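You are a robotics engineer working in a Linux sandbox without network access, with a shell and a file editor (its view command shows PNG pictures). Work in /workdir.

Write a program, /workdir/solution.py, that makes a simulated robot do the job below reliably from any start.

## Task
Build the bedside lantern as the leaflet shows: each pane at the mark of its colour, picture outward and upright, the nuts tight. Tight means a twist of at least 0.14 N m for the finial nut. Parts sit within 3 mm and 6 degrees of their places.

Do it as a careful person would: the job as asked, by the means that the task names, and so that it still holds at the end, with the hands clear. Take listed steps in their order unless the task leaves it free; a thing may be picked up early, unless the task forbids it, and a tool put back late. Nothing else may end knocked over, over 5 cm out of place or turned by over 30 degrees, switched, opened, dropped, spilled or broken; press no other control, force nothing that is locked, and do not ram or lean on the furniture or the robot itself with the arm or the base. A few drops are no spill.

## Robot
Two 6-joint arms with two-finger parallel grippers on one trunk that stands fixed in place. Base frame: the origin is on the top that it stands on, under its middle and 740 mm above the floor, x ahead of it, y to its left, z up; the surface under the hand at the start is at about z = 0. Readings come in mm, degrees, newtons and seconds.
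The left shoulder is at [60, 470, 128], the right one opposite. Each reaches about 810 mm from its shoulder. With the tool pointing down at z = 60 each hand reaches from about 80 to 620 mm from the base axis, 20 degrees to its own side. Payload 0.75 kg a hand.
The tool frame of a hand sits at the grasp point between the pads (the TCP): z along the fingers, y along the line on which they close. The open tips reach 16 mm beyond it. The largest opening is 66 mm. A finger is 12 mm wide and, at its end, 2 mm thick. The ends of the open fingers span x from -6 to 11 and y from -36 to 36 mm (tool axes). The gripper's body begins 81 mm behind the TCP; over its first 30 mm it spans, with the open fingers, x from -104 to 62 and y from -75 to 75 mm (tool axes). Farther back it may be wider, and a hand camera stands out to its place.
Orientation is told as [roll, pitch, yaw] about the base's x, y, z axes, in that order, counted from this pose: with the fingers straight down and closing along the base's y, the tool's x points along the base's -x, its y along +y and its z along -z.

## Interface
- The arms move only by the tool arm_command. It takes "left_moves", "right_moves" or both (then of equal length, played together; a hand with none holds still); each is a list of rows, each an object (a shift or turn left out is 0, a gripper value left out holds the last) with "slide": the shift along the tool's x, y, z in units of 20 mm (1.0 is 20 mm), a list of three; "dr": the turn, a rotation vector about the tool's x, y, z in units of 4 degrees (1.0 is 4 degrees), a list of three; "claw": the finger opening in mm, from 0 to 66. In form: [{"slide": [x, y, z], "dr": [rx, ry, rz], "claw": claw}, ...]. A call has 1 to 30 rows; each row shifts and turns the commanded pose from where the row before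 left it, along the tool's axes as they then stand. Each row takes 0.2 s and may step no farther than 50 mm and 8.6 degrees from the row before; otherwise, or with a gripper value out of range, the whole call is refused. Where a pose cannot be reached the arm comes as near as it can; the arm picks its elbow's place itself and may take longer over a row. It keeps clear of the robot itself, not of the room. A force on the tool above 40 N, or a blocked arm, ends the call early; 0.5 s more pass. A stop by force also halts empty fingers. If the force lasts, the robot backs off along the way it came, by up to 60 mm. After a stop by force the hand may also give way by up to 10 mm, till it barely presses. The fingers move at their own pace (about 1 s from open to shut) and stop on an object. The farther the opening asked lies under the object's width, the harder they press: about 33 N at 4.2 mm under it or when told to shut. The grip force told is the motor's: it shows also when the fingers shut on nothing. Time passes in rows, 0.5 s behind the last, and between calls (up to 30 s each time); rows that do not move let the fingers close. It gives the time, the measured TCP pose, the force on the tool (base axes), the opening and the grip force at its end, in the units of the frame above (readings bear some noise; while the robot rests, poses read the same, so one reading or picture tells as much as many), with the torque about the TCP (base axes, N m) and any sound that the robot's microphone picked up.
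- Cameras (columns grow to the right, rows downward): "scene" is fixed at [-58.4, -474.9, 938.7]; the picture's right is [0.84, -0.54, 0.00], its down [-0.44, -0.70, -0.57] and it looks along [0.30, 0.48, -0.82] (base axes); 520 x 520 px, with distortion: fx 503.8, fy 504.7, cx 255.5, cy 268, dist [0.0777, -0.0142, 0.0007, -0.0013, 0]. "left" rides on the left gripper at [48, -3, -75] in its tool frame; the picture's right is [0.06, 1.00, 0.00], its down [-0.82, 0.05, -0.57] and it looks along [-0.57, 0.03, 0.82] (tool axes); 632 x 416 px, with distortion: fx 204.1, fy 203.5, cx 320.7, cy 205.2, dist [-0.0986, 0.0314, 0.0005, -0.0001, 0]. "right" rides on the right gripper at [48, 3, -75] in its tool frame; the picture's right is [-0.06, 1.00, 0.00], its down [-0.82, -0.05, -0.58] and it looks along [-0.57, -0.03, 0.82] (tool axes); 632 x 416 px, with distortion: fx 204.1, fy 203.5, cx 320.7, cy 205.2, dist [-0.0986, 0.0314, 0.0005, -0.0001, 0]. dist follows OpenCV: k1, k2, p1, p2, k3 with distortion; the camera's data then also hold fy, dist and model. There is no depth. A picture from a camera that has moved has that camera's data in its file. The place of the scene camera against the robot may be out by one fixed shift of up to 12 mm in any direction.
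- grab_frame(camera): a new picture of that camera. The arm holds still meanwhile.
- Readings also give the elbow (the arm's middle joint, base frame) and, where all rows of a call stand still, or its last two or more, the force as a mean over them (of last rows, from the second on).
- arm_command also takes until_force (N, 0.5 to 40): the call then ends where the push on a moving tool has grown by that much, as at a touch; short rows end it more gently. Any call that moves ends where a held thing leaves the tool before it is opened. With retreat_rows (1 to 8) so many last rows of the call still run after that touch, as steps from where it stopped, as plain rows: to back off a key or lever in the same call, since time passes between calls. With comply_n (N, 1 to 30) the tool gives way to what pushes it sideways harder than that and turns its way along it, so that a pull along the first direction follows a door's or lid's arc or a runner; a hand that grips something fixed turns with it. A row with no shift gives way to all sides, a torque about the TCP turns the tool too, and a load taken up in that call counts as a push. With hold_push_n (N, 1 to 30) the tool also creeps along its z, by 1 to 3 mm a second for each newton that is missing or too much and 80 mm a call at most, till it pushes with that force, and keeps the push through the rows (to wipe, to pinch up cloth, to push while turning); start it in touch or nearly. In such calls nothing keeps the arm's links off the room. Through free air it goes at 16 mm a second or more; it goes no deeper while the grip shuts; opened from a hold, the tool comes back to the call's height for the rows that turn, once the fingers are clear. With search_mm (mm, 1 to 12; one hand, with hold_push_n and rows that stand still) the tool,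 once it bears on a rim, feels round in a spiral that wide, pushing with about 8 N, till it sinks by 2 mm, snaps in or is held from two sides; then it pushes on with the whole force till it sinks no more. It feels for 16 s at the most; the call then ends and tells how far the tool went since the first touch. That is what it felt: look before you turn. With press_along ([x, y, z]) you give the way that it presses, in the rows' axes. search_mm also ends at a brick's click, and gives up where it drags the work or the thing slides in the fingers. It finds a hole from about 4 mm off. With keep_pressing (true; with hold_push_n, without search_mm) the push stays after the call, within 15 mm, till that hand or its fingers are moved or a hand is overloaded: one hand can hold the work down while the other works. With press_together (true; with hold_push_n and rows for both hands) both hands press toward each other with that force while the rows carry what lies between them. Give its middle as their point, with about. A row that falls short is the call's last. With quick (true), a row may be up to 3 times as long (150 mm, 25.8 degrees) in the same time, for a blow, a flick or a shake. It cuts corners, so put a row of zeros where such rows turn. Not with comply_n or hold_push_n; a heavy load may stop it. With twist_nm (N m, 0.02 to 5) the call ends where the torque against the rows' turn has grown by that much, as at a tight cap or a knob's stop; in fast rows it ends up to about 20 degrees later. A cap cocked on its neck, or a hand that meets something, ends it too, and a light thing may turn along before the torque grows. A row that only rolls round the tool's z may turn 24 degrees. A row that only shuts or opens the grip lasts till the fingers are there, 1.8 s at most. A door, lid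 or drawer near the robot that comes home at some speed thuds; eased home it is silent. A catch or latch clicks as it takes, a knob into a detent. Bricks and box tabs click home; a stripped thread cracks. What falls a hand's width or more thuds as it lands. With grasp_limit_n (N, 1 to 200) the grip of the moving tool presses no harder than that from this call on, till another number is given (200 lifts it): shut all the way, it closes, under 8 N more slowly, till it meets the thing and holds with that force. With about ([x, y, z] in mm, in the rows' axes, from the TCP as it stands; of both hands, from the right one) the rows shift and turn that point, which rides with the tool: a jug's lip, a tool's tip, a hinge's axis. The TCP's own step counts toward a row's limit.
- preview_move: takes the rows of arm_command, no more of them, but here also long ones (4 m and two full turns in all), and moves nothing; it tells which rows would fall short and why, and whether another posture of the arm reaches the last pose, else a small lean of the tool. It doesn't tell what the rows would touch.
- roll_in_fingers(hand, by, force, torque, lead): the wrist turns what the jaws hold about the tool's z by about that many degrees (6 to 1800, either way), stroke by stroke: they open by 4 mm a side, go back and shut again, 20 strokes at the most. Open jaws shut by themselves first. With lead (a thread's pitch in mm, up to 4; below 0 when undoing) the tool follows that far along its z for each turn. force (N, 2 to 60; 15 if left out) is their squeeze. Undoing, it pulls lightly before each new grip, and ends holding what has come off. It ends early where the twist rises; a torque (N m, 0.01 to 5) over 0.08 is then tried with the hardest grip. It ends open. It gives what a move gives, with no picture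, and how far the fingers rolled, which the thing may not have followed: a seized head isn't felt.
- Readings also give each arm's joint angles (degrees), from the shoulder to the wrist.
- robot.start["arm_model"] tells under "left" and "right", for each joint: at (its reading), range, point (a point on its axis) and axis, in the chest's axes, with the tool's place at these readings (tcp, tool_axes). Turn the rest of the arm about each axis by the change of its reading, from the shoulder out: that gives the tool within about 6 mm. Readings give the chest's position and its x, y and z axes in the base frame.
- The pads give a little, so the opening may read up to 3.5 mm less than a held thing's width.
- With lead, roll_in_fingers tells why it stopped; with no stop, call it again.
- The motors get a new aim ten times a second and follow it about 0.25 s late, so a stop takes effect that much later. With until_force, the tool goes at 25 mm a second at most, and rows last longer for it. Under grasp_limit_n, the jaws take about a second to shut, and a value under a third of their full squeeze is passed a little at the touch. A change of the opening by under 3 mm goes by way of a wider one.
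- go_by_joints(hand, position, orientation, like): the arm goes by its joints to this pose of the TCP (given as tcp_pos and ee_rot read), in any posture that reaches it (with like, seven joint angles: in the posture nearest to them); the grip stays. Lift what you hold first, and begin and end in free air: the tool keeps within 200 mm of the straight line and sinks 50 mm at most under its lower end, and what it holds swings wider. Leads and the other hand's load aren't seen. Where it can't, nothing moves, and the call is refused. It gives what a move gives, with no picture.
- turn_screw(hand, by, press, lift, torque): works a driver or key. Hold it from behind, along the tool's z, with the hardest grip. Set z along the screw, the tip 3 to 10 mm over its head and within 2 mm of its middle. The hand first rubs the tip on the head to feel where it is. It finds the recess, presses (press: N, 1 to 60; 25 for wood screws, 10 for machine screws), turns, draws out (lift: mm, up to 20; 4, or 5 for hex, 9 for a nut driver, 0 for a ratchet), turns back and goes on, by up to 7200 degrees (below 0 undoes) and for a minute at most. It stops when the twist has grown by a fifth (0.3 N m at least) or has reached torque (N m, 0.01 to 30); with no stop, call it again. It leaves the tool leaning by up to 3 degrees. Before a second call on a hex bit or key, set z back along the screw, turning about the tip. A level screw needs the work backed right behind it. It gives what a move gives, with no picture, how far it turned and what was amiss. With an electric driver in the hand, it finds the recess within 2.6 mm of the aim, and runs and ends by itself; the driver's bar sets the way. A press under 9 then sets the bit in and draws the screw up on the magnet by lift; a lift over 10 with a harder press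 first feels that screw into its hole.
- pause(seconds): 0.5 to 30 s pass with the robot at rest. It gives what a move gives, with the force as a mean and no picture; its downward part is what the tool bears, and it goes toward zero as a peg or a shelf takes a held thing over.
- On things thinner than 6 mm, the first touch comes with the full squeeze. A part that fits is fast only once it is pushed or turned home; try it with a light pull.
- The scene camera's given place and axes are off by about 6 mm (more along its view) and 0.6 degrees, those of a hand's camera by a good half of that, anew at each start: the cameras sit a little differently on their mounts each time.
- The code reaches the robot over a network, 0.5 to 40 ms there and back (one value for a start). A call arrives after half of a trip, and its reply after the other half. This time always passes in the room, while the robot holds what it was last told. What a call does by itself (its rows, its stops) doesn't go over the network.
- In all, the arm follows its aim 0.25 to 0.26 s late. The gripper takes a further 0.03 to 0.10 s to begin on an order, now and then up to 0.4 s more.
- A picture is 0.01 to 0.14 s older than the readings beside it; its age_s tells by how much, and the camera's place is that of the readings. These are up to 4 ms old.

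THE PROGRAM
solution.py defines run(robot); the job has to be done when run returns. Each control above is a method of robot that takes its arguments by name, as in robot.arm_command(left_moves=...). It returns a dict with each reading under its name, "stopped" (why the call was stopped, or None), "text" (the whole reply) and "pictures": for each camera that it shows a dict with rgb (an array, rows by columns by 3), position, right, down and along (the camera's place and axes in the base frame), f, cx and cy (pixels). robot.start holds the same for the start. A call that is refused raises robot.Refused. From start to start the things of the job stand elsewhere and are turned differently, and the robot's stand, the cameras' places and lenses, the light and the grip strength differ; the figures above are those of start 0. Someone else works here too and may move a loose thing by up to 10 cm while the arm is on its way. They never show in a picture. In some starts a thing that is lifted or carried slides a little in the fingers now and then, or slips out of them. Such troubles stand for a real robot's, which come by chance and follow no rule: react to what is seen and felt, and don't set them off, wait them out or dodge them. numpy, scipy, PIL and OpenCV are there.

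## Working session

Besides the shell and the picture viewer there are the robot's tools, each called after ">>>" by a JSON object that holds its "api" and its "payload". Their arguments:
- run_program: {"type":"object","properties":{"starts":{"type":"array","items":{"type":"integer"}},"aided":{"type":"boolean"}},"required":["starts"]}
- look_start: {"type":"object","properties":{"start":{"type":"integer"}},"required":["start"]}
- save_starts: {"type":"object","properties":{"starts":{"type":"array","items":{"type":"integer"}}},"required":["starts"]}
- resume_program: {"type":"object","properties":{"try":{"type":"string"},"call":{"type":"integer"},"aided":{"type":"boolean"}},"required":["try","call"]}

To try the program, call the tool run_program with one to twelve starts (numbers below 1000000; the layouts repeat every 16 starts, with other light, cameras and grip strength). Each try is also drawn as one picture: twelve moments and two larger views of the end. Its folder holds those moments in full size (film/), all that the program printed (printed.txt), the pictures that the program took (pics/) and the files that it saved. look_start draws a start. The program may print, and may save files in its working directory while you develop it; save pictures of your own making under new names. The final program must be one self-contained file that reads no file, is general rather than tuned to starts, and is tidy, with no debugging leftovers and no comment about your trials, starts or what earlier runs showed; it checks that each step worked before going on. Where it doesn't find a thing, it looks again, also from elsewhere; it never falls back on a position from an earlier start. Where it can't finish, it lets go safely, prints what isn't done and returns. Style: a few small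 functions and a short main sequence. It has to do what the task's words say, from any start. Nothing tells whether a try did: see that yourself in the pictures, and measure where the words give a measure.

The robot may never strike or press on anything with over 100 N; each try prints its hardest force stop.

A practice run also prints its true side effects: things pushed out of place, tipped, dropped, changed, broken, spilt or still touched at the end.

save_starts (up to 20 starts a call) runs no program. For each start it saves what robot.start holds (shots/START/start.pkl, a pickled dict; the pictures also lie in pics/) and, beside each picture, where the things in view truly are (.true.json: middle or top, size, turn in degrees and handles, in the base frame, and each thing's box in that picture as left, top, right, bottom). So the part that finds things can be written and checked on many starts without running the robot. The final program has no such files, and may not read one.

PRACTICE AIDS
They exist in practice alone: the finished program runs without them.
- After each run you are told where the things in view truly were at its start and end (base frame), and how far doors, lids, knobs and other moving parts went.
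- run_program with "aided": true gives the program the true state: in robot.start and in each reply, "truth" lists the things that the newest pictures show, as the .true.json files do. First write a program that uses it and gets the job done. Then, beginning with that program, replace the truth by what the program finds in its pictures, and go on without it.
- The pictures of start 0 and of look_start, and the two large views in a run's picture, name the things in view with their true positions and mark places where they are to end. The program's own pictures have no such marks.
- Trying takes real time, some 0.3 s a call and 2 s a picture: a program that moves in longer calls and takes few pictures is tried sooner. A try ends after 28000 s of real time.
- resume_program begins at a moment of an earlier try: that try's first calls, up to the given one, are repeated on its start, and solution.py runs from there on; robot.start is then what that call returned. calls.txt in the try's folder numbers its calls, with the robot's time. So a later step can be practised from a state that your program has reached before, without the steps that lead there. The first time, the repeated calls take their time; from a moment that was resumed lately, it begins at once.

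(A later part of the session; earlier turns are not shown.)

```bash
cd /workdir; cat src/g_handle.py src/h_steps.py
```

```text
# ---------------------------------------------------------------- picking and placing

def holds(arm, thing):
    return abs(arm.gap + 1.2 - thing.grasp.width) < min(thing.grasp.width / 2, 4)


def check_hold(arm, thing, guided=False):
    """Measures from both hands how the thing sits in the fingers, where it may have slid or, unless guided, swung."""
    if not holds(arm, thing):
        raise Mishap(f"the {thing.name} is not between the fingers")
    photos, pad = [arm.photo(), arm.other.photo()], arm.tool.world @ pose(PAD)
    down, swing = unit(-pad[2, :3] * (1, 0, 1)), 6 * (thing.shape.radius > 40 and not guided)
    freedom = adjoint(inv(thing.world) @ pad) @ np.transpose([[*4 * down, 0, 0, 0], [0, 0, 0, *swing * Y]])

    def fit(slide, angle, cov):
        shares, frame = joint_fit(photos, thing, pad @ pose(slide * down, angle * Y) @ inv(pad) @ thing.world, cov)
        return sum(share - 0.35 for share in shares) - 0.002 * (slide + abs(angle)), frame

    found, frame = max((fit(slide, angle, spread(SNUG) + freedom @ freedom.T)
                        for slide in (0, 12, 24) if slide < thing.shape.radius / 2 for angle in {0, *leans(2.5 * swing)}), key=first)
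    if found > fit(0, 0, spread(SNUG))[0] + 0.15:
        thing.put(arm.tool, inv(arm.tool.world) @ frame, SNUG)
    thing.loosen(np.divide(SNUG, 2))
    look(photos[0], [thing])
    if thing.shape is PANE:  # its own hand sees it only edge on
        thing.loosen((0, swing / 6, 1, swing / 6, 0, 0))
    look(photos[1], [thing])


def take_hold(arm, thing, grasp, place):
    """Closes the fingers on the thing where it rests."""
    def hand(height):
        return shifted(thing.world @ grasp.tool, height * Z)

    thing.grasp = grasp
    thing.put(place.parent, place.local, (1, 1, 1, 0.7, 0.7, 1), place.depth)
    top = height_over_pads(thing.shape, thing.world, hand(0))
    arm.travel(hand(top + HOVER), grasp.opening)
    for height in (top + 20, top + 10, 8):
        if height != top + 10:
            photo = arm.photo()
            look(photo)
            if look(photo, [thing]).get(thing, 1) < 0.3:
                raise Mishap(f"the {thing.name} is not where it was")
        arm.slide(hand(height))
    for _ in range(4):
        arm.steer(pose(PAD), hand(0) @ pose(PAD), 1)
        if (height := arm.tool.world[2, 3] - hand(0)[2, 3]) < 1.2:
            break
        arm.shift(-height * Z)
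        if arm.force[2] > 11 or arm.stopped:  # a fingertip has touched down
            arm.relax()
            break
    if arm.tool.world[2, 3] > hand(7)[2, 3]:
        raise Mishap(f"the hand does not get down to the {thing.name}")
    arm.grip(0)
    place.local = thing.local
    centred = unpose(inv(arm.tool.world) @ hand(0)) * (1, 0, 1, 0, 1, 0)
    thing.put(arm.tool, nudged(np.eye(4), centred) @ inv(grasp.tool), (0.8, 0.8, 0.8, 1, 1, 1))


def move_along(arm, thing, place, height):
    """Moves the held thing along its guides to a height over its place. Gives how far over that it stays."""
    drop = place.offset(thing)[2] - height
    if place.depth and drop > 0 and height > max(place.depth - 7, -2):
        arm.dip(drop)
    else:
        arm.shift(-drop * place.parent.world[:3, 2])
    return place.offset(thing)[2] - height


def draw_out(arm, thing, place, height=HOVER):
    """Lifts the held thing straight out of its guides."""
    arm.relax()
    while (rest := place.depth + height - place.offset(thing)[2]) > 6:
        if move_along(arm, thing, place, place.offset(thing)[2] + min(rest, 30)) < -22 or arm.stopped:
            raise Mishap(f"the {thing.name} does not come free")


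def watch(arm, thing, target, poses):
    """Brings the idle arm's camera to where it sees the held thing from the side, clear of the other arm's poses."""
    busy = [part for tool in poses for part in arm.other.body(arm.other.solve(tool), 66)]
    across, best = heading(poses[0][:3, 1]), 30 if thing.shape is PANE else 70
    azimuths = (-45, -60, -30, -90, -120) if arm.side > 0 else (135, 120, 45, 60, 30, 90)
    azimuths = sorted(azimuths, key=lambda azimuth: abs(abs((azimuth - across + 90) % 180 - 90) - best) + 4 * azimuths.index(azimuth))
    for azimuth, distance, dip in itertools.product(azimuths, (220, 280, 340), (20, 35)):
        view = gaze(arm, target, azimuth, dip, distance)
        if (arm.reaches(view) and gap_among(arm.body(arm.solve(view), 66), busy) > 45
                and arm.clearance(arm.solve(view), 66) > 20 and arm.route(view, 66)):
            return arm.travel(view, 66)


def observe(arm, thing, place):
    """Looks from both hands at what stands around the thing's place."""
    parent = place.parent
    around = [part for part in arm.scene.things if part.parent is parent and norm(part.local[:2, 3] - place.local[:2, 3]) < 140]
    photos = [arm.photo(), arm.other.photo()]
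    if parent.shape is BASE:
        parent.loosen((1, 1, 0.1, 0.1, 0.1, 0.5))
        if not any([track(photo, parent) for photo in photos]):
            raise Mishap("the base is not where it was")
    look(photos[0], around)
    look(photos[1], [*around, thing])


def lower(arm, thing, place, goal, free_force):
    """Lowers the held thing step by step to a height over its place. Tells if it got there without resistance."""
    lag, wiggled = 0, False
    while (height := place.offset(thing)[2]) > goal + 1:
        lag += move_along(arm, thing, place, max(goal - 1, height - np.clip(height / 2, 3, 22)))
        if lag > 16 or (lag > 3 and arm.force[2] > free_force + 5) or arm.stopped:
            if wiggled or height < 2.5 or not place.depth:
                return False
            arm.wiggle()
            lag, wiggled = lag - height + place.offset(thing)[2], True
    return True


def insert(arm, thing, place, aside):
    """One try to lower the held thing into its guides, aiming a little aside. Tells if it is home."""
    depth, free_force = place.depth, 5
    observe(arm, thing, place)
    check_hold(arm, thing)
    for height in (22, 14, 8):
        if place.offset(thing)[2] > depth + height:
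            arm.slide(arm.before_dip(place.above(depth, aside), height) @ inv(thing.local))
            free_force = max(free_force, arm.force[2])
    observe(arm, thing, place)
    for height in (3, -1.5):
        arm.steer(thing.local, arm.before_dip(place.above(depth, aside), place.offset(thing)[2] - depth), 0.4)
        move_along(arm, thing, place, depth + height)
    for goal in [depth - step for step in (5, 16) if depth - step > 8] + [-10]:
        free = lower(arm, thing, place, goal, free_force)
        observe(arm, thing, place)
        check_hold(arm, thing, guided=place.offset(thing)[2] < depth / 2)
        if not free or tilt(inv(place.above(0)) @ thing.world) > 3:
            break
    offset = abs(place.offset(thing))
    return offset[2] < 2.8 and norm(offset[:2]) < (6 if depth > 100 else 4) if depth else offset[2] < 8


def feel_frame(arm, nut, seat):
    """Touches the top frame beside a rod with the held nut. Gives the joint angles at the touch."""
    beside = Place(seat.parent, shifted(seat.local, seat.local[:3, 3] * (-0.38, -0.05, -1) + FRAME_TOP * Z))
    observe(arm, nut, beside)
    arm.slide(beside.above(18) @ inv(nut.local))
    lower(arm, nut, beside, -10, 5)
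    arm.press()
    angles = arm.joints.angles
    draw_out(arm, nut, beside)
    return angles


def on_thread(arm, seat, touch):
    """Tells if the rod has entered the held nut, by how much higher the hand stands than at the touch of the frame."""
    arm.press()
    rise = (arm.tool.world - arm.tool_at(touch))[:3, 3] @ seat.parent.world[:3, 2]
    return abs(FRAME_TOP + rise - seat.local[2, 3]) < NUT_SINK / 2 + 0.2


def set_down(arm, thing, place):
    """Brings the held thing to rest at a place, and sees that it is home."""
    def hand(height):
        return place.above(height) @ inv(thing.local)

    depth, counter = place.depth, np.zeros(3)
    if place.parent.shape is BASE and place.local[2, 3] + depth + HOVER < ROD_TOP:
        arm.travel(arm.raised(hand(depth + HOVER), 110))
        observe(arm, thing, place)
    arm.travel(arm.raised(hand(depth), HOVER))
    if depth:
        poses = [hand(height) @ pose(turn=roll * Z) for height in (0, depth / 2, depth + HOVER)
                 for roll in range(0, 360, 45 if thing.shape is NUT else 360)]
        watch(arm.other, thing, place.above(depth + 15)[:3, 3], poses)
    for attempt in range(10):
        if attempt:
            counter = counter / 2 - place.offset(thing).clip(-0.6, 0.6) * (1, 1, 0)
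            draw_out(arm, thing, place, 28)
        aside = counter + moved(pose(turn=137 * attempt * Z), 0.3 * max(attempt - 2, 0) * X)
        touch = feel_frame(arm, thing, place) if depth and thing.shape is NUT else None
        if insert(arm, thing, place, aside) and (touch is None or on_thread(arm, place, touch)):
            return
    raise Mishap(f"the {thing.name} does not go in")


def release(arm, thing, place):
    """Lets go and draws the hand away."""
    arm.relax()
    arm.grip(thing.grasp.opening)
    if thing.parent is arm.tool:
        thing.put(place.parent, place.local, (0.5, 0.5, 1, 0.4, 0.4, 1.5), place.depth)
    start = arm.tool.world
    for height in (10, max(height_over_pads(thing.shape, thing.world, start), 0) + 30):
        arm.slide(shifted(start, height * Z))


def back_off(arm, thing, start, end):
    """After a mishap: sets the thing down wherever that works, if it is still held, and frees the hand."""
    places = [start]
    if thing.parent is arm.tool and holds(arm, thing):
        spots = sorted((easiest_hold(thing, arm, thing.grasp, spot) for spot in free_spots(thing)), key=first)
        for place in [start, *[spot for effort, spot in spots[:3] if effort < np.inf], end, start]:
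            with contextlib.suppress(Mishap):
                places.append(place)
                draw_out(arm, thing, min([end, *places], key=lambda place: norm(place.offset(thing))))
                set_down(arm, thing, place)
                break
    release(arm, thing, places[-1])


def bring(arms, base, thing, seat, stops=(), finish=None):
    """Mounts the thing on its seat, with new grips at stops as needed, and tries again after a mishap."""
    failed = []
    for _ in range(8):
        loose = thing.parent is thing.scene.table
        if loose:
            locate(arms, thing)
        reached = seat.has(thing)
        arm, grasp, start, end, last = plan(arms, thing, seat, [*stops, *(free_spots(thing) if loose else ())], failed)
        try:
            arm.other.park()
            take_hold(arm, thing, grasp, start)
            if not reached:
                draw_out(arm, thing, start)
                check_hold(arm, thing)
                set_down(arm, thing, end)
            if last and finish:
                finish(arm, thing, end)
            release(arm, thing, end)
            if last:
                return
        except Mishap as mishap:
            print(f"Trying again: {mishap}.")
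            failed.append((arm, grasp))
            back_off(arm, thing, start, end)
            locate(arms, base)
            if thing.parent is not thing.scene.table:
                locate(arms, thing)
    raise Failure(f"the {thing.name} could not be mounted")


# ---------------------------------------------------------------- the steps of the leaflet

SIDES = [pose(turn=90 * k * Z) for k in range(4)]
TIGHT, WRIST_FRICTION, NUT_GRIP = 0.185, 0.03, pose((0.9, 0, 10))
SLAB = Shape([box((-80, -80, 5), (80, 80, BASE_TOP))], spacing=10)


def work_site(arms, base):
    """The nearest place to which the base can slide so that it stands firm and an arm can turn each nut."""
    scene = base.scene

    def drawback(shift):
        rods = moved(shifted(base.world, shift), np.vstack(fourfold([(PITCH, PITCH, 0)])))
        reach = max(min(norm((rod - arm.root[:3, 3])[:2]) for arm in arms) for rod in rods)
        overhang = (abs(moved(inv(scene.board), rods)[:, :2]) - BOARD_SIZE / 2).max()
        aside = norm(rods.mean(0)[:2] - (225, 8))
        return 3 * max(reach - 512, 0) + 2.5 * max(overhang + 13, 0) + 0.4 * aside + 0.05 * norm(shift) + 8 * shift.any()

    def room(shift):
        others = [thing for thing in scene.things if base not in (thing, thing.parent) and thing.parent is not arms[0].tool
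                  and thing.parent is not arms[1].tool]
        return min(gap_between(SLAB, shifted(base.world, shift), thing.shape, thing.world) for thing in others)

    shifts = [np.array([x, y, 0]) for x in range(-160, 161, 8) for y in range(-96, 97, 8)]
    return next(base.world[:3, 3] + shift for shift in sorted(shifts, key=drawback) if not shift.any()
                or all(room(share * shift) > min(18, room(0 * shift) - 1 + 15 * share) for share in np.linspace(1, 0.1, 7)))


def slide_base(arm, candle, seat):
    """Slides the base toward the work site by the seated candle, as far as it goes easily."""
    base, ways = seat.parent, []
    site = work_site((arm, arm.other), base)
    while (way := (site - base.world[:3, 3]) * (1, 1, 0)) @ way > 6 ** 2 and norm(seat.offset(candle)[:2]) < 4:
        ways.append(norm(way))
        if len(ways) > 4 and ways[-5] - ways[-1] < 8:
            break
        arm.other.park()
        before, height = candle.world[:3, 3], seat.offset(candle)[2]
        level = height + (-1 if height > 1.5 else np.clip((arm.force[2] - 4) / 4, 0, 2))
        arm.slide(shifted(seat.above(0), unit(way) * min(norm(way), 12) + level * Z) @ inv(candle.local))
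        base.local = shifted(base.local, (candle.world[:3, 3] - before) * (1, 1, 0))
        base.loosen((3, 3, 1, 1, 1, 2))
        look(arm.photo(), [base, candle])
    if ways and norm(seat.offset(candle)) > 2.5:
        draw_out(arm, candle, seat)
        set_down(arm, candle, seat)


def hover_around(arm, nut):
    """Keeps the open hand plumb around a nut on its rod, with the fingertips a little clear of the frame."""
    base = nut.parent
    for _ in range(4):
        tool = inv(base.world) @ arm.tool.world
        pads, lean = (tool @ NUT_GRIP)[:3, 3], np.cross(tool[:3, 2], -Z) / RAD
        error = np.r_[nut.local[:2, 3], FRAME_TOP + 12] - pads
        if abs(error).max() < 2 and norm(lean) < 1:
            return
        arm.slide(base.world @ pose(pads + 0.8 * error, lean) @ pose(-pads) @ tool)


def new_stroke(arm, nut, seat, thread):
    """Lets go of a nut that has this much thread left, winds the wrist back and takes the nut again."""
    base = seat.parent
    arm.relax()
    arm.grip(36)
    nut.put(base, shifted(seat.local, (FRAME_TOP + max(thread, 0) - seat.local[2, 3]) * Z), np.divide(SNUG, 2))
    if moved(inv(base.world), arm.tool.world[:3, 3])[2] < FRAME_TOP + 19:
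        arm.shift(4 * Z)
    arm.roll(-160)
    base.loosen((2, 2, 0.1, 0.1, 0.1, 1.5))
    if not any(track(hand.photo(), base) for hand in (arm, arm.other)):
        raise Mishap("the base is not where it was")
    hover_around(arm, nut)
    pads = arm.tool.world @ NUT_GRIP
    arm.steer(NUT_GRIP, shifted(pads, nut.world[:3, 3] - pads[:3, 3]), 0.8)
    arm.grip(0)
    if not holds(arm, nut):
        raise Mishap("the nut is not between the fingers")


def turn_nut(arm, nut, base, thread):
    """One stroke of the last joint, quick while much thread is left. Gives the thread left, and if the nut is tight."""
    twists, narrowest = [0, 0, 0], arm.gap
    while arm.aim[5] < 159:
        step = min(320 if thread > 2.2 else 5 if max(twists[-6:]) > 0.08 else 15, 160 - arm.aim[5])
        turned = arm.roll(arm.aim[5] + step)
        thread -= turned * step / 360 * THREAD
        tips_clear = moved(inv(base.world), arm.tool.world[:3, 3])[2] > FRAME_TOP + 17.5
        if not (turned and tips_clear and holds(arm, nut)):
            break
        twists.append(arm.twist - WRIST_FRICTION)
        narrowest = min(narrowest, arm.gap)
        past_peak = arm.gap > narrowest + 0.5  # the nut's corners force the fingers apart
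        if np.mean(twists[-3:]) > TIGHT - 0.04 * past_peak:
            return thread, thread < 1.5
    return thread, False


def tighten(arm, nut, seat):
    """Turns the nut down in strokes, bearing on it so that it does not draw the lantern's corner up."""
    thread = min(seat.offset(nut)[2] + seat.local[2, 3] - FRAME_TOP, 5.2)
    arm.relax()
    for _ in range(14):
        arm.press()
        thread, tight = turn_nut(arm, nut, seat.parent, thread)
        if tight:
            return nut.put(seat.parent, shifted(seat.local, (FRAME_TOP - seat.local[2, 3]) * Z), SNUG)
        new_stroke(arm, nut, seat, thread)
    raise Mishap("a nut turns without getting tight")


def farthest_first(arm, seats):
    return sorted(seats, key=lambda seat: -arm.range_to(seat.above(0)))


def mount_candle(arms, base, candle):
    bring(arms, base, candle, Place(base, pose(SOCKET * Z), BASE_TOP - SOCKET, plumb=True), finish=slide_base)


def mount_posts(arms, base, posts):
    rods = farthest_first(arms[0], [Place(base, side @ pose((PITCH, PITCH, SOCKET)), ROD_TOP - SOCKET) for side in SIDES])
    for index, post in enumerate(posts):
        bring(arms, base, post, rods[index], rods[index + 1:])


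def mount_panes(arms, base, panes):
    panes = {Place(base, side @ pose((PITCH, 0, BASE_TOP)), FRAME_SEAT - BASE_TOP): pane for side, pane in zip(SIDES, panes)}
    slots = farthest_first(arms[0], panes)
    for index, slot in enumerate(slots):
        bring(arms, base, panes[slot], slot, [stop.turned(angle) for stop in slots[index + 1:] for angle in (0, 180)])


def mount_frame(arms, base, frame):
    bring(arms, base, frame, Place(base, pose(FRAME_SEAT * Z), ROD_TOP - FRAME_SEAT))


def mount_nuts(arms, base, nuts):
    rods = [Place(base, side @ pose((PITCH, PITCH, ROD_TOP - NUT_SINK)), NUT_SINK, plumb=True) for side in SIDES]
    ledges = [Place(base, side @ pose((PITCH + 3, 0, FRAME_TOP + 1))) for side in SIDES]
    while rods:  # the rod that is hardest to reach first
        rod = max(rods, key=lambda rod: min(arm.range_to(rod.above(0)) for arm in arms))
        arm = min(arms, key=lambda arm: arm.range_to(rod.above(0)))
        nut = min((nut for nut in nuts if nut.parent is not base), key=lambda nut: arm.range_to(nut.world))
        bring(arms, base, nut, rod, ledges, tighten)
        rods.remove(rod)


def mount_roof(arms, base, roof):
    seat = Place(base, pose((FRAME_TOP - 6) * Z), 6)
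    for _ in range(4):
        bring(arms, base, roof, seat)
        locate(arms, roof)
        if seat.has(roof):
            return
        print("Trying again: the roof is not seated.")
    raise Failure("the roof does not sit in the top frame")


def take_stock(arms):
    """Finds the base and, in the leaflet's order, the parts for each step."""
    scene = arms[0].scene
    base, photos = Node(scene, scene.table, pose((0, 0, -500)), shape=BASE, name="base"), []
    for _ in range(2):
        photos += survey(arms)
        if find_base(photos, base):
            break
    else:
        raise Failure("the base is not to be found")
    posts, panes, frame = find_jig(photos, scene)
    roof, candle = find_loose(photos, scene, ROOF, "roof"), find_loose(photos, scene, CANDLE, "candle")
    nuts = [find_loose(photos, scene, NUT, "nut") for _ in SIDES]
    return base, (candle, posts, panes, frame, nuts, roof)


STEPS = {"candle": mount_candle, "posts": mount_posts, "panes": mount_panes, "top frame": mount_frame,
         "nuts": mount_nuts, "roof": mount_roof}


def wake(robot):
    """Both arms, raised clear of whatever may stand on the table."""
    scene = Scene()
    arms = [Arm(robot, scene, name) for name in ("left", "right")]
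    for arm, other in (arms, arms[::-1]):
        arm.other = other
        arm.slide(arm.raised(arm.tool.world, max(0, 260 - arm.tool.world[2, 3])))
    return arms


def run(robot):
    arms, to_do = wake(robot), list(STEPS)
    try:
        base, parts = take_stock(arms)
        for (name, step), part in zip(STEPS.items(), parts):
            step(arms, base, part)
            to_do.remove(name)
        print("The lantern is built.")
    except (Failure, robot.Refused) as failure:
        print(f"Stopped: {failure}. Not done: {', '.join(to_do)}.")
    for arm in arms:
        with contextlib.suppress(Mishap, robot.Refused):
            arm.park()
```

```bash
cd /workdir; cat src/e_look.py
```

```text
# ---------------------------------------------------------------- looking

def look(photo, things=None):
    """Updates the estimate from a photo. Gives the share of edges found for each thing in view."""
    eye, scene = photo.eye[:3, 3], photo.arm.scene
    things = things or [thing for thing in scene.things if thing.parent not in scene.things and thing.shape.radius > 50]
    ranges = {thing: norm(thing.world[:3, 3] - eye) / thing.shape.radius for thing in things}
    with photo.recalled():
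        found = {thing: scene.measure(photo, thing) for thing in sorted(things, key=ranges.get) if ranges[thing] < 28}
    return {thing: share for thing, share in found.items() if share is not None}


PLAY_OF_BASE = {0: np.zeros(6), 0.04: (3, 3, 0.5, 0.7, 0.7, 2), 0.08: (7, 7, 1, 1.5, 1.5, 4), 0.16: (15, 15, 1, 1.5, 1.5, 10)}


def track(photo, base):
    """Measures the base, which may have slid or tipped as far as a better fit makes up for. Tells if it is seen."""
    scene, edges, best = base.scene, base.scene.visible_edges(photo, base, base.world), (0.5, np.zeros(6))
    with photo.recalled():
        frame, cov = inv(photo.eye) @ base.world, scene.relation(photo.arm.camera, base)[1]
        for handicap, slack in PLAY_OF_BASE.items():
            if len(edges) > 120 and best[0] + handicap < 0.87:
                best = max(best, (fit_edges(photo, frame, edges, cov + spread(slack))[2] - handicap, slack), key=first)
        base.loosen(best[1])
        return (scene.measure(photo, base, edges, 0.5) or 0) >= 0.5


def measure_mount(photo):
    """Finds the camera's place on the gripper from the outline of the open fingers."""
    shares = np.linspace(0.05, 0.95, 12)[:, None]
    edges = np.vstack([np.stack([finger[a] + shares * (finger[b] - finger[a]), 0 * shares + (finger[b] - finger[a]) / 12], 1)
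                       for finger in fingers(photo.gap) for a, b in ((0, 2), (1, 3), (0, 1))])
    return photo.arm.scene.measure(photo, photo.arm.tool, edges, 0.6)


def gaze(arm, target, azimuth, dip, distance, roll=0):
    """The tool pose at which the camera sees the target in the free part of its picture."""
    turn = pointing((0, 0, 0), azimuth, 90 - dip)
    eye = target - distance * turn[:3, 2]
    turn = turn @ pose(turn=roll * Z) @ pose(turn=10 * Y)
    return shifted(turn, eye - turn[:3, :3] @ arm.camera.local[:3, 3])


def best_fit(photo, thing, guesses, slack):
    """Fits the thing from each of several poses. Gives the largest share of edges found, and that fit's pose."""
    eye, fits = photo.eye, [(0, guesses[0])]
    for guess in guesses:
        edges = thing.scene.visible_edges(photo, thing, guess)
        if len(edges) >= 12:
            step, _, found = fit_edges(photo, inv(eye) @ guess, edges, spread(slack))
            fits.append((found, nudged(guess, step)))
    return max(fits, key=first)


# ---------------------------------------------------------------- finding things by their colours

CELL = 3
GRID = np.stack(np.meshgrid(np.arange(-60, 680, CELL), np.arange(-560, 640, CELL), 0, indexing="ij"), -1)[:, :, 0]
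MARKS = ("green", "blue", "red", "yellow")
COLOURS = {  # hue, its tolerance, least saturation, least and greatest brightness against the surroundings
    "green": (112, 30, 0.25, 0.25, 9), "blue": (218, 25, 0.2, 0.25, 9), "red": (5, 12, 0.5, 0.6, 9),
    "yellow": (44, 10, 0.55, 0.7, 9), "wood": (16, 16, 0.22, 0.08, 0.85), "brass": (41, 9, 0.55, 0.15, 9)}

POSTS_IN_JIG = [pose((-120, 140 + 66 * k, BOARD_TOP)) for k in range(4)]
PANES_IN_JIG = [pose((x, y, BOARD_TOP), -1.5 * Y) @ pose(turn=180 * Z) for x in (-20, 100) for y in (170, 305)]
FRAME_IN_JIG = pose((65, -205, 21))
RACKS = Shape([moved(place, box((-8, -45, 0), (8, 45, 16))) for place in PANES_IN_JIG]
              + [moved(FRAME_IN_JIG, box((-75, -75, -12), (75, 75, -6)))], spacing=20)
POST_PLACES = np.array([place[:3, 3] for place in POSTS_IN_JIG])

PATTERNS = {  # colour, height, weight, and the points where to look for it
    BASE: [(colour, BOARD_TOP + BASE_TOP, weight, moved(pose(turn=90 * k * Z), points)) for k, colour in enumerate(MARKS)
           for weight, points in ((0.25, box((68, -15, 0), (72, 15, 0))[::2]), (-0.25, [(45, 0, 0), (95, 0, 0)]))],
    BOARD: [("wood", 29, 0.5, circle(57, 0, 8, FRAME_IN_JIG[:2, 3])), ("wood", 29, -0.25, circle(12, 0, 4, FRAME_IN_JIG[:2, 3])),
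            ("wood", 29, -0.25, circle(105, 0, 8, FRAME_IN_JIG[:2, 3])),
            ("wood", 110, 0.5, POST_PLACES), ("wood", 110, -0.5, POST_PLACES + 33 * Y)],
    ROOF: [("wood", 16, 0.6, circle(42, 0, 4)), ("wood", 16, -0.6, circle(62, 0, 8)), ("brass", 40, 0.5, circle(3, 0, 4))],
    CANDLE: [("white", 38, 2, circle(11, 0, 8)), ("white", 38, -2, circle(34, 0, 12))],
    FRAME: [("wood", 20, 1, circle(57, 0, 8)), ("wood", 20, -0.5, circle(12, 0, 4)), ("wood", 20, -0.5, circle(105, 0, 8))],
    POST: [("wood", height, weight, circle(radius, 0, 4)) for height in (60, 110) for weight, radius in ((0.5, 4), (-0.5, 30))],
    NUT: [("brass", 15, 1, circle(4, 0, 4)), ("brass", 15, -1, circle(24, 0, 8))],
    "lying post": [("wood", 24, 1, [(x, 0, 0) for x in range(-48, 49, 16)]), ("wood", 24, -0.6, box((-40, -30, 0), (40, 30, 0))),
                   ("wood", 24, -0.4, [(-78, 0, 0), (78, 0, 0)])],
}
PATTERN_YAWS = {BASE: range(0, 360, 6), BOARD: range(-10, 11, 2), ROOF: range(0, 90, 10), FRAME: range(0, 90, 6),
                "lying post": range(0, 180, 6)}


def coloured(photo, colour):
    """How much each pixel has of this colour."""
    hue, saturation, value = cv2.split(cv2.cvtColor(photo.rgb.astype(np.float32), cv2.COLOR_RGB2HSV))
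    value = value / np.percentile(value[photo.free > 0], 80)
    if colour == "white":
        return np.float32(value * (1 - saturation)).clip(0.5)
    middle, tolerance, least, darkest, brightest = COLOURS[colour]
    return np.float32((abs((hue - middle + 180) % 360 - 180) < tolerance) & (saturation > least)
                      & (darkest < value) & (value < brightest))


def plan_view(photos, colour, height):
    """For each cell of the grid, how much of this colour the photos show at this height over it."""
    total, views = 0.03 * (colour == "white"), 0.05
    for photo in photos:
        points = moved(inv(photo.eye), GRID + height * Z)
        weight = photo.shows(points) * np.minimum(1, (380 / norm(points, axis=-1)) ** 3)
        total += weight * cv2.remap(coloured(photo, colour), np.float32(photo.pixels(points)), None, cv2.INTER_LINEAR)
        views += weight
    view = np.float32(total / views)
    return cv2.GaussianBlur(cv2.dilate(view, np.ones((3, 3))) if colour in MARKS else view, (0, 0), 0.8)


def spot(photos, shape, penalty=0, level=0):
    """The score and the pose on the table, or at a level over it, at which a shape's pattern of colours fits best."""
    keys = {(colour, height) for colour, height, _, _ in PATTERNS[shape]}
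    views = {(colour, height): plan_view(photos, colour, height + level) for colour, height in keys}
    options = []
    for yaw in PATTERN_YAWS.get(shape, [0]):
        score = sum(weight / len(points) * np.roll(views[colour, height], -cells, (0, 1))
                    for colour, height, weight, points in PATTERNS[shape]
                    for cells in (moved(pose(turn=yaw * Z), points)[:, :2] / CELL).round().astype(int)) - penalty
        cell = np.unravel_index(score.argmax(), score.shape)
        options.append((score[cell], pose(GRID[cell] + level * Z, yaw * Z)))
    return max(options, key=first)


def taken(scene, sought=None, height=20):
    """The cells of the grid on which other things stand."""
    placed = [(thing.shape, thing.world) for thing in scene.things if sought not in (thing, thing.parent)] + scene.fixtures
    return sum(shape.distances(moved(inv(place), GRID + height * Z)) < (14 if shape is NUT else 10) for shape, place in placed) > 0


def on_floor(scene, place):
    return shifted(place, scene.floor(place[:3, 3]) * Z)


# ---------------------------------------------------------------- taking stock

SURVEY = (  # for the right arm: the point looked at, azimuth, dip, distance and roll
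    (280, 20, 65, 50, 380, 0), (280, 20, 90, 45, 380, 60), (280, 20, 45, 48, 380, 80), (280, 10, 42, 55, 380, 0),
    (280, 20, 65, 42, 400, -70), (280, 20, 95, 50, 380, -50), (280, -40, 65, 65, 330, 0), (140, -60, 100, 65, 340, 0),
    (420, -230, 30, 65, 330, 0), (430, -400, 5, 65, 330, 0), (250, -330, 40, 85, 320, 0))
PANE_HUES = {"green": 90, "blue": 200, "red": 22, "yellow": 47}


def survey(arms):
    """Photos of the whole table from both hands."""
    photos = []
    for arm in arms:
        arm.other.park()
        for x, y, azimuth, dip, distance, roll in SURVEY:
            with contextlib.suppress(Mishap):
                arm.travel(gaze(arm, (x, -arm.side * y, 20), -arm.side * azimuth, dip, distance, -arm.side * roll), 66)
                photos.append(arm.photo())
                measure_mount(photos[-1])
    return photos


def find_base(photos, base):
    """Finds the base by its four marks, and ties each photo that shows it well to it."""
    sightings = sorted(((*spot([photo], BASE), photo) for photo in photos), key=first, reverse=True)
    base.put(base.scene.table, shifted(sightings[0][1], BOARD_TOP * Z), (40, 40, 3, 2, 2, 10))
    tied = 0
    for _, rough, photo in sightings[:16]:
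        found, frame = best_fit(photo, base, [shifted(rough, BOARD_TOP * Z)], (6, 6, 12, 3, 3, 3))
        if found > 0.65:
            base.scene.hint(photo, base, frame, (2, 2, 3, 1, 1, 1))
            look(photo)
            tied += 1
    return tied >= 2


def pane_hue(photos, pane):
    """The usual hue along the border of a pane's face."""
    face = np.array([(0, y, z) for y in (-38, 38) for z in range(35, 110, 10)] + [(0, y, 105) for y in range(-30, 31, 10)])
    pixels = []
    for photo in photos:
        points, eye = moved(pane.world, face), photo.eye
        for other in pane.scene.things:
            if other is not pane:
                points = points[~other.shape.hides(moved(inv(other.world), points), moved(inv(other.world), eye[:3, 3]))]
        points = moved(inv(eye), points)
        columns, rows = photo.pixels(points[photo.shows(points)]).round().astype(int).T
        pixels += list(photo.rgb[rows, columns])
    return np.median((cv2.cvtColor(np.float32([pixels]), cv2.COLOR_RGB2HSV)[0, :, 0] + 40) % 360) - 40


def find_jig(photos, scene):
    """Finds the board on which the posts, the panes and the top frame stand ready, and tells the panes apart."""
    score, board = spot(photos, BOARD)
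    if score < 0.4:
        raise Failure("the posts and the top frame are not to be seen")
    jig = Node(scene, scene.table, board, (4, 4, 0.3, 0.05, 0.05, 1))
    posts = [Node(scene, jig, place, (1, 1, 0.3, 0.3, 0.3, 1), POST, "post") for place in POSTS_IN_JIG]
    panes = [Node(scene, jig, place, (1, 1, 0.3, 0.3, 1, 1), PANE, "pane") for place in PANES_IN_JIG]
    frame = Node(scene, jig, FRAME_IN_JIG, (1, 1, 0.3, 0.3, 0.3, 1), FRAME, "top frame")
    for part in posts + panes:
        part.depth = 16
    for photo in photos:
        look(photo)
    scene.board = jig.world
    scene.fixtures += [(shape, jig.world) for shape in (BOARD, RACKS, LEAFLET)]
    hues = {pane: pane_hue(photos, pane) for pane in panes}
    panes = min(itertools.permutations(panes),
                key=lambda order: sum((hues[pane] - PANE_HUES[colour]) ** 2 for pane, colour in zip(order, MARKS)))
    for pane, colour in zip(panes, MARKS):
        pane.name = colour + " pane"
    return posts, panes, frame


def find_loose(photos, scene, shape, name):
    return Node(scene, scene.table, on_floor(scene, spot(photos, shape, taken(scene))[1]), ASKEW, shape, name)


def photos_of(arm, target, distance):
    """Photos of a point from up to three sides."""
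    outward, photos = heading(target - arm.root[:3, 3]), []
    for turn in (-50, 50, 0):
        for share, back, dip in itertools.product((1, 0.5), (0, 50, 120), (50, 65, 35, 80) if turn else (70, 55, 40, 85)):
            view = gaze(arm, target, outward + turn * share, dip, distance + back)
            if arm.reaches(view) and arm.clearance(arm.solve(view), 66, alone=True) > 20:
                arm.travel(view, 66)
                photos.append(arm.photo())
                break
    return photos


def joint_fit(photos, thing, frame, cov):
    """Fits the thing to several photos at once. Gives the share of edges found in each that shows it, and the pose."""
    for scale in (1, 0.6, 0.3):
        views = [(photo, inv(photo.eye) @ frame, thing.scene.visible_edges(photo, thing, frame)) for photo in photos]
        views = [view for view in views if len(view[2]) >= 12]
        if views:
            frame = nudged(frame, coarse_step(views, cov * scale ** 2))
    return [best_fit(view[0], thing, [frame], (0.6, 0.6, 0.6, 0.3, 0.3, 0.3))[0] for view in views], frame


def lying(height, lean, middle):
    return [pose(height * Z, yaw * Z) @ pose(turn=lean * Y) @ pose(-middle * Z) for yaw in range(0, 360, 20)]


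SNUG, LEVEL, ASKEW = (0.6, 0.6, 0.6, 0.5, 0.5, 0.5), (3, 3, 3, 0.3, 0.3, 6), (5, 5, 5, 7, 7, 6)
TURNED = [pose(turn=yaw * Z) for yaw in range(0, 90, 15)]
STANDING = {CANDLE: [pose()], NUT: [pose()], ROOF: TURNED, FRAME: TURNED, POST: TURNED}
FALLEN = {CANDLE: lying(19, 90, 20), NUT: lying(10, 116, 9), POST: lying(11, 90, 60)}


def fit_at(photos, thing, guess):
    """Tries the ways in which the thing may stand or lie at this place. Gives the best one's score, pose and slack."""
    shape, fits = thing.shape, []
    ground = pose((*moved(guess, shape.middle)[:2], moved(guess, shape.points)[:, 2].min()))
    standing = [ground @ attitude for attitude in STANDING.get(shape, ())]
    fallen = [ground @ attitude for attitude in FALLEN.get(shape, ())]
    others = [(other.shape, other.world) for other in thing.scene.things if other.shape is shape and other is not thing]
    for frames, slack, bonus in (([guess, *standing, *fallen], ASKEW, 0), (standing, LEVEL, 0.07)):
        for shares, frame in (joint_fit(photos, thing, frame, spread(slack)) for frame in frames):
            possible = len(shares) > 1 and gap_among([(shape, frame)], others) > -3
            fits.append((np.mean(shares) + bonus if possible else 0, frame, slack))
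    return max(fits, key=first)


def whereabouts(photos, thing, barred):
    """Poses at which the photos suggest that a thing has got to: on the table or, for a nut, on the top frame."""
    scene = thing.scene
    patterns = [POST, "lying post"] if thing.shape is POST else [thing.shape] if thing.shape in PATTERNS else []
    places = [on_floor(scene, spot(photos, pattern, barred | taken(scene, thing))[1]) for pattern in patterns]
    for frame in (other.world for other in scene.things if other.shape is FRAME and thing.shape is NUT):
        level = frame[2, 3] + FRAME_HEIGHT
        beyond = FRAME.distances(moved(inv(frame), GRID + level * Z)) > 2
        score, place = spot(photos, NUT, barred | beyond | taken(scene, thing, level + 12), level - BOARD_TOP / 2)
        places += [shifted(place, BOARD_TOP / 2 * Z)] * int(score > 0.3)
    return places


def inspect(arms, thing):
    """Looks closely at the thing's supposed place and around it, and finds how it stands or lies. Tells if it is there."""
    scene, middle = thing.scene, moved(thing.world, thing.shape.middle)
    arm = min(arms, key=lambda arm: arm.range_to(pose(middle)))
    photos = photos_of(arm, middle, 150 + thing.shape.radius)
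    for photo in photos if thing.parent.shape is BASE else ():
        track(photo, thing.parent)
    found, frame, slack = fit_at(photos, thing, thing.world)
    for place in whereabouts(photos, thing, norm((GRID - middle)[..., :2], axis=-1) > 130) if found < 0.85 else ():
        spotted = fit_at(photos, thing, place)
        if spotted[0] > found + 0.07:
            found, frame, slack = spotted
    if found < 0.52:
        return False
    if norm(frame[:3, 3] - thing.world[:3, 3]) > 7:
        thing.parent, thing.depth = scene.table, 0
    thing.put(thing.parent, inv(thing.parent.world) @ frame, np.divide(slack, 3), thing.depth)
    for photo in photos:
        look(photo, [thing])
    return True


def locate(arms, thing):
    """Finds the thing where it is supposed to be or, failing that, anywhere on the table."""
    if inspect(arms, thing):
        return
    photos, barred = survey(arms), np.zeros(GRID.shape[:2], bool)
    for _ in range(3):
        for place in whereabouts(photos, thing, barred):
            thing.put(thing.scene.table, place, ASKEW)
            if inspect(arms, thing):
                return
            barred |= norm((GRID - place[:3, 3])[..., :2], axis=-1) < 30
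    raise Failure(f"the {thing.name} is not to be found")
```

```bash
cd /workdir; cat src/a_geometry.py src/b_shapes.py
```

```text
"""Builds the bedside lantern: candle, posts, panes, top frame, nuts and roof on the base.

The hand cameras find the parts by colour and then follow them by their edges. One Kalman filter holds
the poses of all parts and the errors of both arms, so each picture also calibrates the arm that took it.
Lengths are in mm and angles in degrees; a pose is a 4 x 4 matrix.
"""
import contextlib
import functools
import itertools
import math
import operator

import cv2
import numpy as np
from numpy.linalg import inv, norm
from scipy.spatial import ConvexHull
from scipy.spatial.transform import Rotation

RAD = math.pi / 180
X, Y, Z = np.eye(3)
first = operator.itemgetter(0)


class Failure(Exception):
    """The job cannot be finished."""


class Mishap(Failure):
    """A step went wrong, but may be tried again."""


# ---------------------------------------------------------------- geometry

def pose(shift=(0, 0, 0), turn=(0, 0, 0)):
    result = np.eye(4)
    result[:3, :3] = cv2.Rodrigues(np.array(turn, float) * RAD)[0]
    result[:3, 3] = shift
    return result


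def unpose(frame):
    """Shift and rotation vector of a pose, as six numbers."""
    return np.r_[frame[:3, 3], Rotation.from_matrix(frame[:3, :3]).as_rotvec(degrees=True)]


def nudged(frame, step):
    return frame @ pose(step[:3], step[3:])


def shifted(frame, shift):
    return pose(shift) @ frame


def between(start, end, share):
    return nudged(start, share * unpose(inv(start) @ end))


def moved(frame, points):
    return np.asarray(points, float) @ frame[:3, :3].T + frame[:3, 3]


def unit(vectors):
    return vectors / (norm(vectors, axis=-1, keepdims=True) + 1e-12)


def heading(vector):
    return math.degrees(math.atan2(vector[1], vector[0]))


def tilt(frame):
    return math.degrees(math.acos(np.clip(frame[2, 2], -1, 1)))


def adjoint(frame):
    """Turns a small step in the frame's own axes into a twist in its parent's axes."""
    axes = frame[:3, :3]
    return np.block([[axes, np.cross(frame[:3, 3], axes.T).T * RAD], [np.zeros((3, 3)), axes]])


def spread(slack):
    return np.diag(np.square(slack))


def pointing(place, yaw, lean=0, bank=0):
    """Tool pose with the fingers down, leaning forward along the yaw and banked to the side."""
    return pose(place, yaw * Z) @ pose(turn=(180 - lean) * Y) @ pose(turn=bank * X)


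# ---------------------------------------------------------------- kinematics

UPPER_ARM, FOREARM, HAND = 305.94, 300.0, 199.7
LINKS = ((0, Z), (0, Y), (UPPER_ARM, Y), (0, Z), (FOREARM, Y), (0, Z))
LOWEST = np.array([-170, -85, 16, -150, 18, -168])
HIGHEST = np.array([170, 76, 158, 150, 121, 168])


def joint_frames(root, angles):
    """The frames of the six joints, and last that of the tool."""
    frames = []
    for (length, axis), angle in zip(LINKS, angles):
        root = root @ pose(length * Z, angle * axis)
        frames.append(root)
    return frames + [root @ pose(HAND * Z)]


def joint_angles(root, tool, least_bend=0):
    """Inverse kinematics, elbow up. Out of reach, the elbow comes out with the least bend."""
    tool = inv(root) @ tool
    wrist = tool[:3, 3] - HAND * tool[:3, 2]
    cosine = (wrist @ wrist - UPPER_ARM ** 2 - FOREARM ** 2) / (2 * UPPER_ARM * FOREARM)
    elbow = math.acos(np.clip(cosine, -1, math.cos(least_bend * RAD)))
    shoulder = (math.atan2(norm(wrist[:2]), wrist[2])
                - math.atan2(FOREARM * math.sin(elbow), UPPER_ARM + FOREARM * math.cos(elbow)))
    rest = inv(pose(turn=heading(wrist) * Z) @ pose(turn=(shoulder + elbow) / RAD * Y)) @ tool
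    return np.array([heading(wrist), shoulder / RAD, elbow / RAD,
                     heading(rest[:2, 2]), tilt(rest), heading(rest[2, :2] * (-1, 1))])


# ---------------------------------------------------------------- shapes

def box(low, high):
    return np.array(list(itertools.product(*zip(low, high))), float)


def circle(radius, height, corners=24, centre=(0, 0)):
    angles = (np.arange(corners) + 0.5) * 2 * math.pi / corners
    return np.c_[centre[0] + radius * np.cos(angles), centre[1] + radius * np.sin(angles), np.full(corners, height)]


def lathe(profile, corners=24, centre=(0, 0)):
    return np.vstack([circle(radius, height, corners, centre) for radius, height in profile])


def rectangle(low, high, height):
    return box((*low, height), (*high, height))[[0, 2, 6, 4]]


def fourfold(*parts):
    return [moved(pose(turn=90 * k * Z), part) for k in range(4) for part in parts]


class Shape:
    """Convex solids and loops drawn on their top faces, with sample points along all edges."""

    def __init__(self, solids, loops=(), spacing=3.0):
        self.solids, self.planes, edges = solids, [], []
        for corners in solids:
            hull = ConvexHull(corners)
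            self.planes.append(np.unique(hull.equations.round(5), axis=0))
            for i, neighbours in enumerate(hull.neighbors):
                for j in neighbours[neighbours > i]:
                    faces = hull.equations[[i, j], :3]
                    if faces[0] @ faces[1] < 0.9999:
                        edges.append((*corners[np.intersect1d(hull.simplices[i], hull.simplices[j])], *faces))
        edges += [(a, b, Z, Z) for loop in loops for a, b in zip(loop, np.roll(loop, 1, axis=0))]
        rows = []
        for a, b, one, other in edges:
            count = math.ceil(norm(b - a) / spacing)
            rows += [(a + (b - a) * (k + 0.5) / count, (b - a) / count, one, other) for k in range(count)]
        self.samples = np.array(rows)
        bend = (self.samples[:, 2] * self.samples[:, 3]).sum(1)
        self.sharp = (bend < 0.75) | (bend > 0.9999)
        corners = np.vstack(solids)
        self.middle = (corners.min(0) + corners.max(0)) / 2
        self.radius = norm(corners - self.middle, axis=1).max()
        points = np.vstack([corners, self.samples[:, 0]])
        self.points = points[np.unique((points / 5).round(), axis=0, return_index=True)[1]]

    def edges(self, eye):
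        """Points and steps along the outline and the sharp edges that face an eye."""
        front = ((eye - self.samples[:, :1]) * self.samples[:, 2:]).sum(2) > 0
        return self.samples[(front[:, 0] != front[:, 1]) | (front[:, 0] & self.sharp), :2]

    def hides(self, points, eye):
        hidden, rays = np.zeros(len(points), bool), unit(points - eye)
        if not np.any(norm(np.cross(self.middle - eye, rays), axis=1) < self.radius):
            return hidden
        for planes in self.planes:
            near = points @ planes[:, :3].T + planes[:, 3] + 0.2
            rate = planes[:, :3] @ eye + planes[:, 3] + 0.2 - near + 1e-9
            crossing = -near / rate
            hidden |= np.where(rate < 0, crossing, 0).max(1).clip(0) < np.where(rate > 0, crossing, 1).min(1).clip(None, 1)
        return hidden

    def distances(self, points):
        return np.min([(points @ planes[:, :3].T + planes[:, 3]).max(-1) for planes in self.planes], axis=0)


def gap_between(one, here, other, there):
    """A lower bound for the distance between two placed shapes; below zero where they overlap."""
    apart = norm(moved(here, one.middle) - moved(there, other.middle)) - one.radius - other.radius
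    if apart > 50:
        return apart
    relative = inv(there) @ here
    return min(other.distances(moved(relative, one.points)).min(), one.distances(moved(inv(relative), other.points)).min())


def gap_among(these, those):
    return min((gap_between(*one, *other) for one in these for other in those), default=np.inf)


BOARD_TOP, BASE_TOP, ROD_TOP, PITCH, SOCKET = 9, 22, 154, 55, 18
POST_HEIGHT, PANE_HEIGHT, FRAME_HEIGHT, NUT_SINK, THREAD = 120, 115, 8, 3.3, 0.87
FRAME_SEAT = SOCKET + POST_HEIGHT
FRAME_TOP = FRAME_SEAT + FRAME_HEIGHT
ROD = lathe([(2.1, BASE_TOP), (2.1, ROD_TOP)], 12, (PITCH, PITCH))
BASE = Shape([box((-80, -80, 0), (80, 80, BASE_TOP)), *fourfold(ROD)],
             fourfold(rectangle((64.9, -25.4), (74.9, 25.4), BASE_TOP)), 4)
POST = Shape([box((-11, -11, 0), (11, 11, POST_HEIGHT))],
             [circle(2.8, POST_HEIGHT, 12), *fourfold(rectangle((6.7, -2), (11, 2), POST_HEIGHT))])
PANE = Shape([box((-1.5, -48, 0), (1.5, 48, PANE_HEIGHT))])
FRAME = Shape([box((-75, -75, 0), (75, 75, FRAME_HEIGHT))],
              [rectangle((-34, -34), (34, 34), FRAME_HEIGHT), *fourfold(circle(2.8, FRAME_HEIGHT, 12, (PITCH, PITCH)))])
NUT = Shape([lathe([(9.8, 0), (9.8, 12.7), (2.2, 24)])], spacing=2)
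CANDLE = Shape([lathe([(19, 0), (19, 38)]), lathe([(2, 38), (4.3, 45), (0.8, 58)], 12)])
ROOF = Shape([box((-33, -33, 0), (33, 33, 6)), np.vstack([box((-40, -40, 6), (40, 40, 10)), rectangle((-4, -4), (4, 4), 28)]),
              lathe([(6, 28), (6, 43), (4.8, 44)], 12)])

FINGER = np.array([(8.8, 0.25, 16.5), (-1.15, -0.12, 15.5), (15.2, 17.5, -19), (-18.5, 4.74, -31)])


def fingers(gap):
    return [(FINGER + gap / 2 * Y) * (1, side, 1) for side in (1, -1)]


@functools.lru_cache(None)
def jaws(gap):
    finger = np.vstack([rectangle((-2, 0), (9.5, 2.5), 16.5), box((-27, 0, -68), (27, 24, -35))]) + gap / 2 * Y
    return Shape([finger, finger * (1, -1, 1)], spacing=6)


HOUSING = Shape([box((-31, -81, -100), (31, 81, -64)), box((27, -16, -97), (67, 16, -68)),
                 box((-110, -27, -139), (-36, 27, -80)), box((-36, -36, -228), (36, 36, -97))], spacing=12)
ARM_TUBE = Shape([box((-38, -38, -30), (38, 38, FOREARM - 30))], spacing=25)
BOARD_SIZE = np.array([340, 780])
BOARD = Shape([box((*-BOARD_SIZE / 2, 0), (*BOARD_SIZE / 2, BOARD_TOP - 2))], spacing=500)
LEAFLET = Shape([np.vstack([rectangle((200, -215), (400, 215), 0), rectangle((372, -215), (378, 215), 275)])], spacing=20)
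TABLE = Shape([box((-400, -900, -100), (900, 900, -2)), box((830, -900, 0), (930, 900, 900))], spacing=500)
MAST = Shape([lathe([(57, 0), (57, 45), (38, 100)], 12), np.vstack([circle(25, 100, 8), circle(35, 900, 8, (-290, 0))])], spacing=15)
ARM_FOOT = Shape([box((-105, -105, -128), (105, 105, -105)), lathe([(116, -128), (114, -40), (100, 45)], 16)], spacing=20)
```

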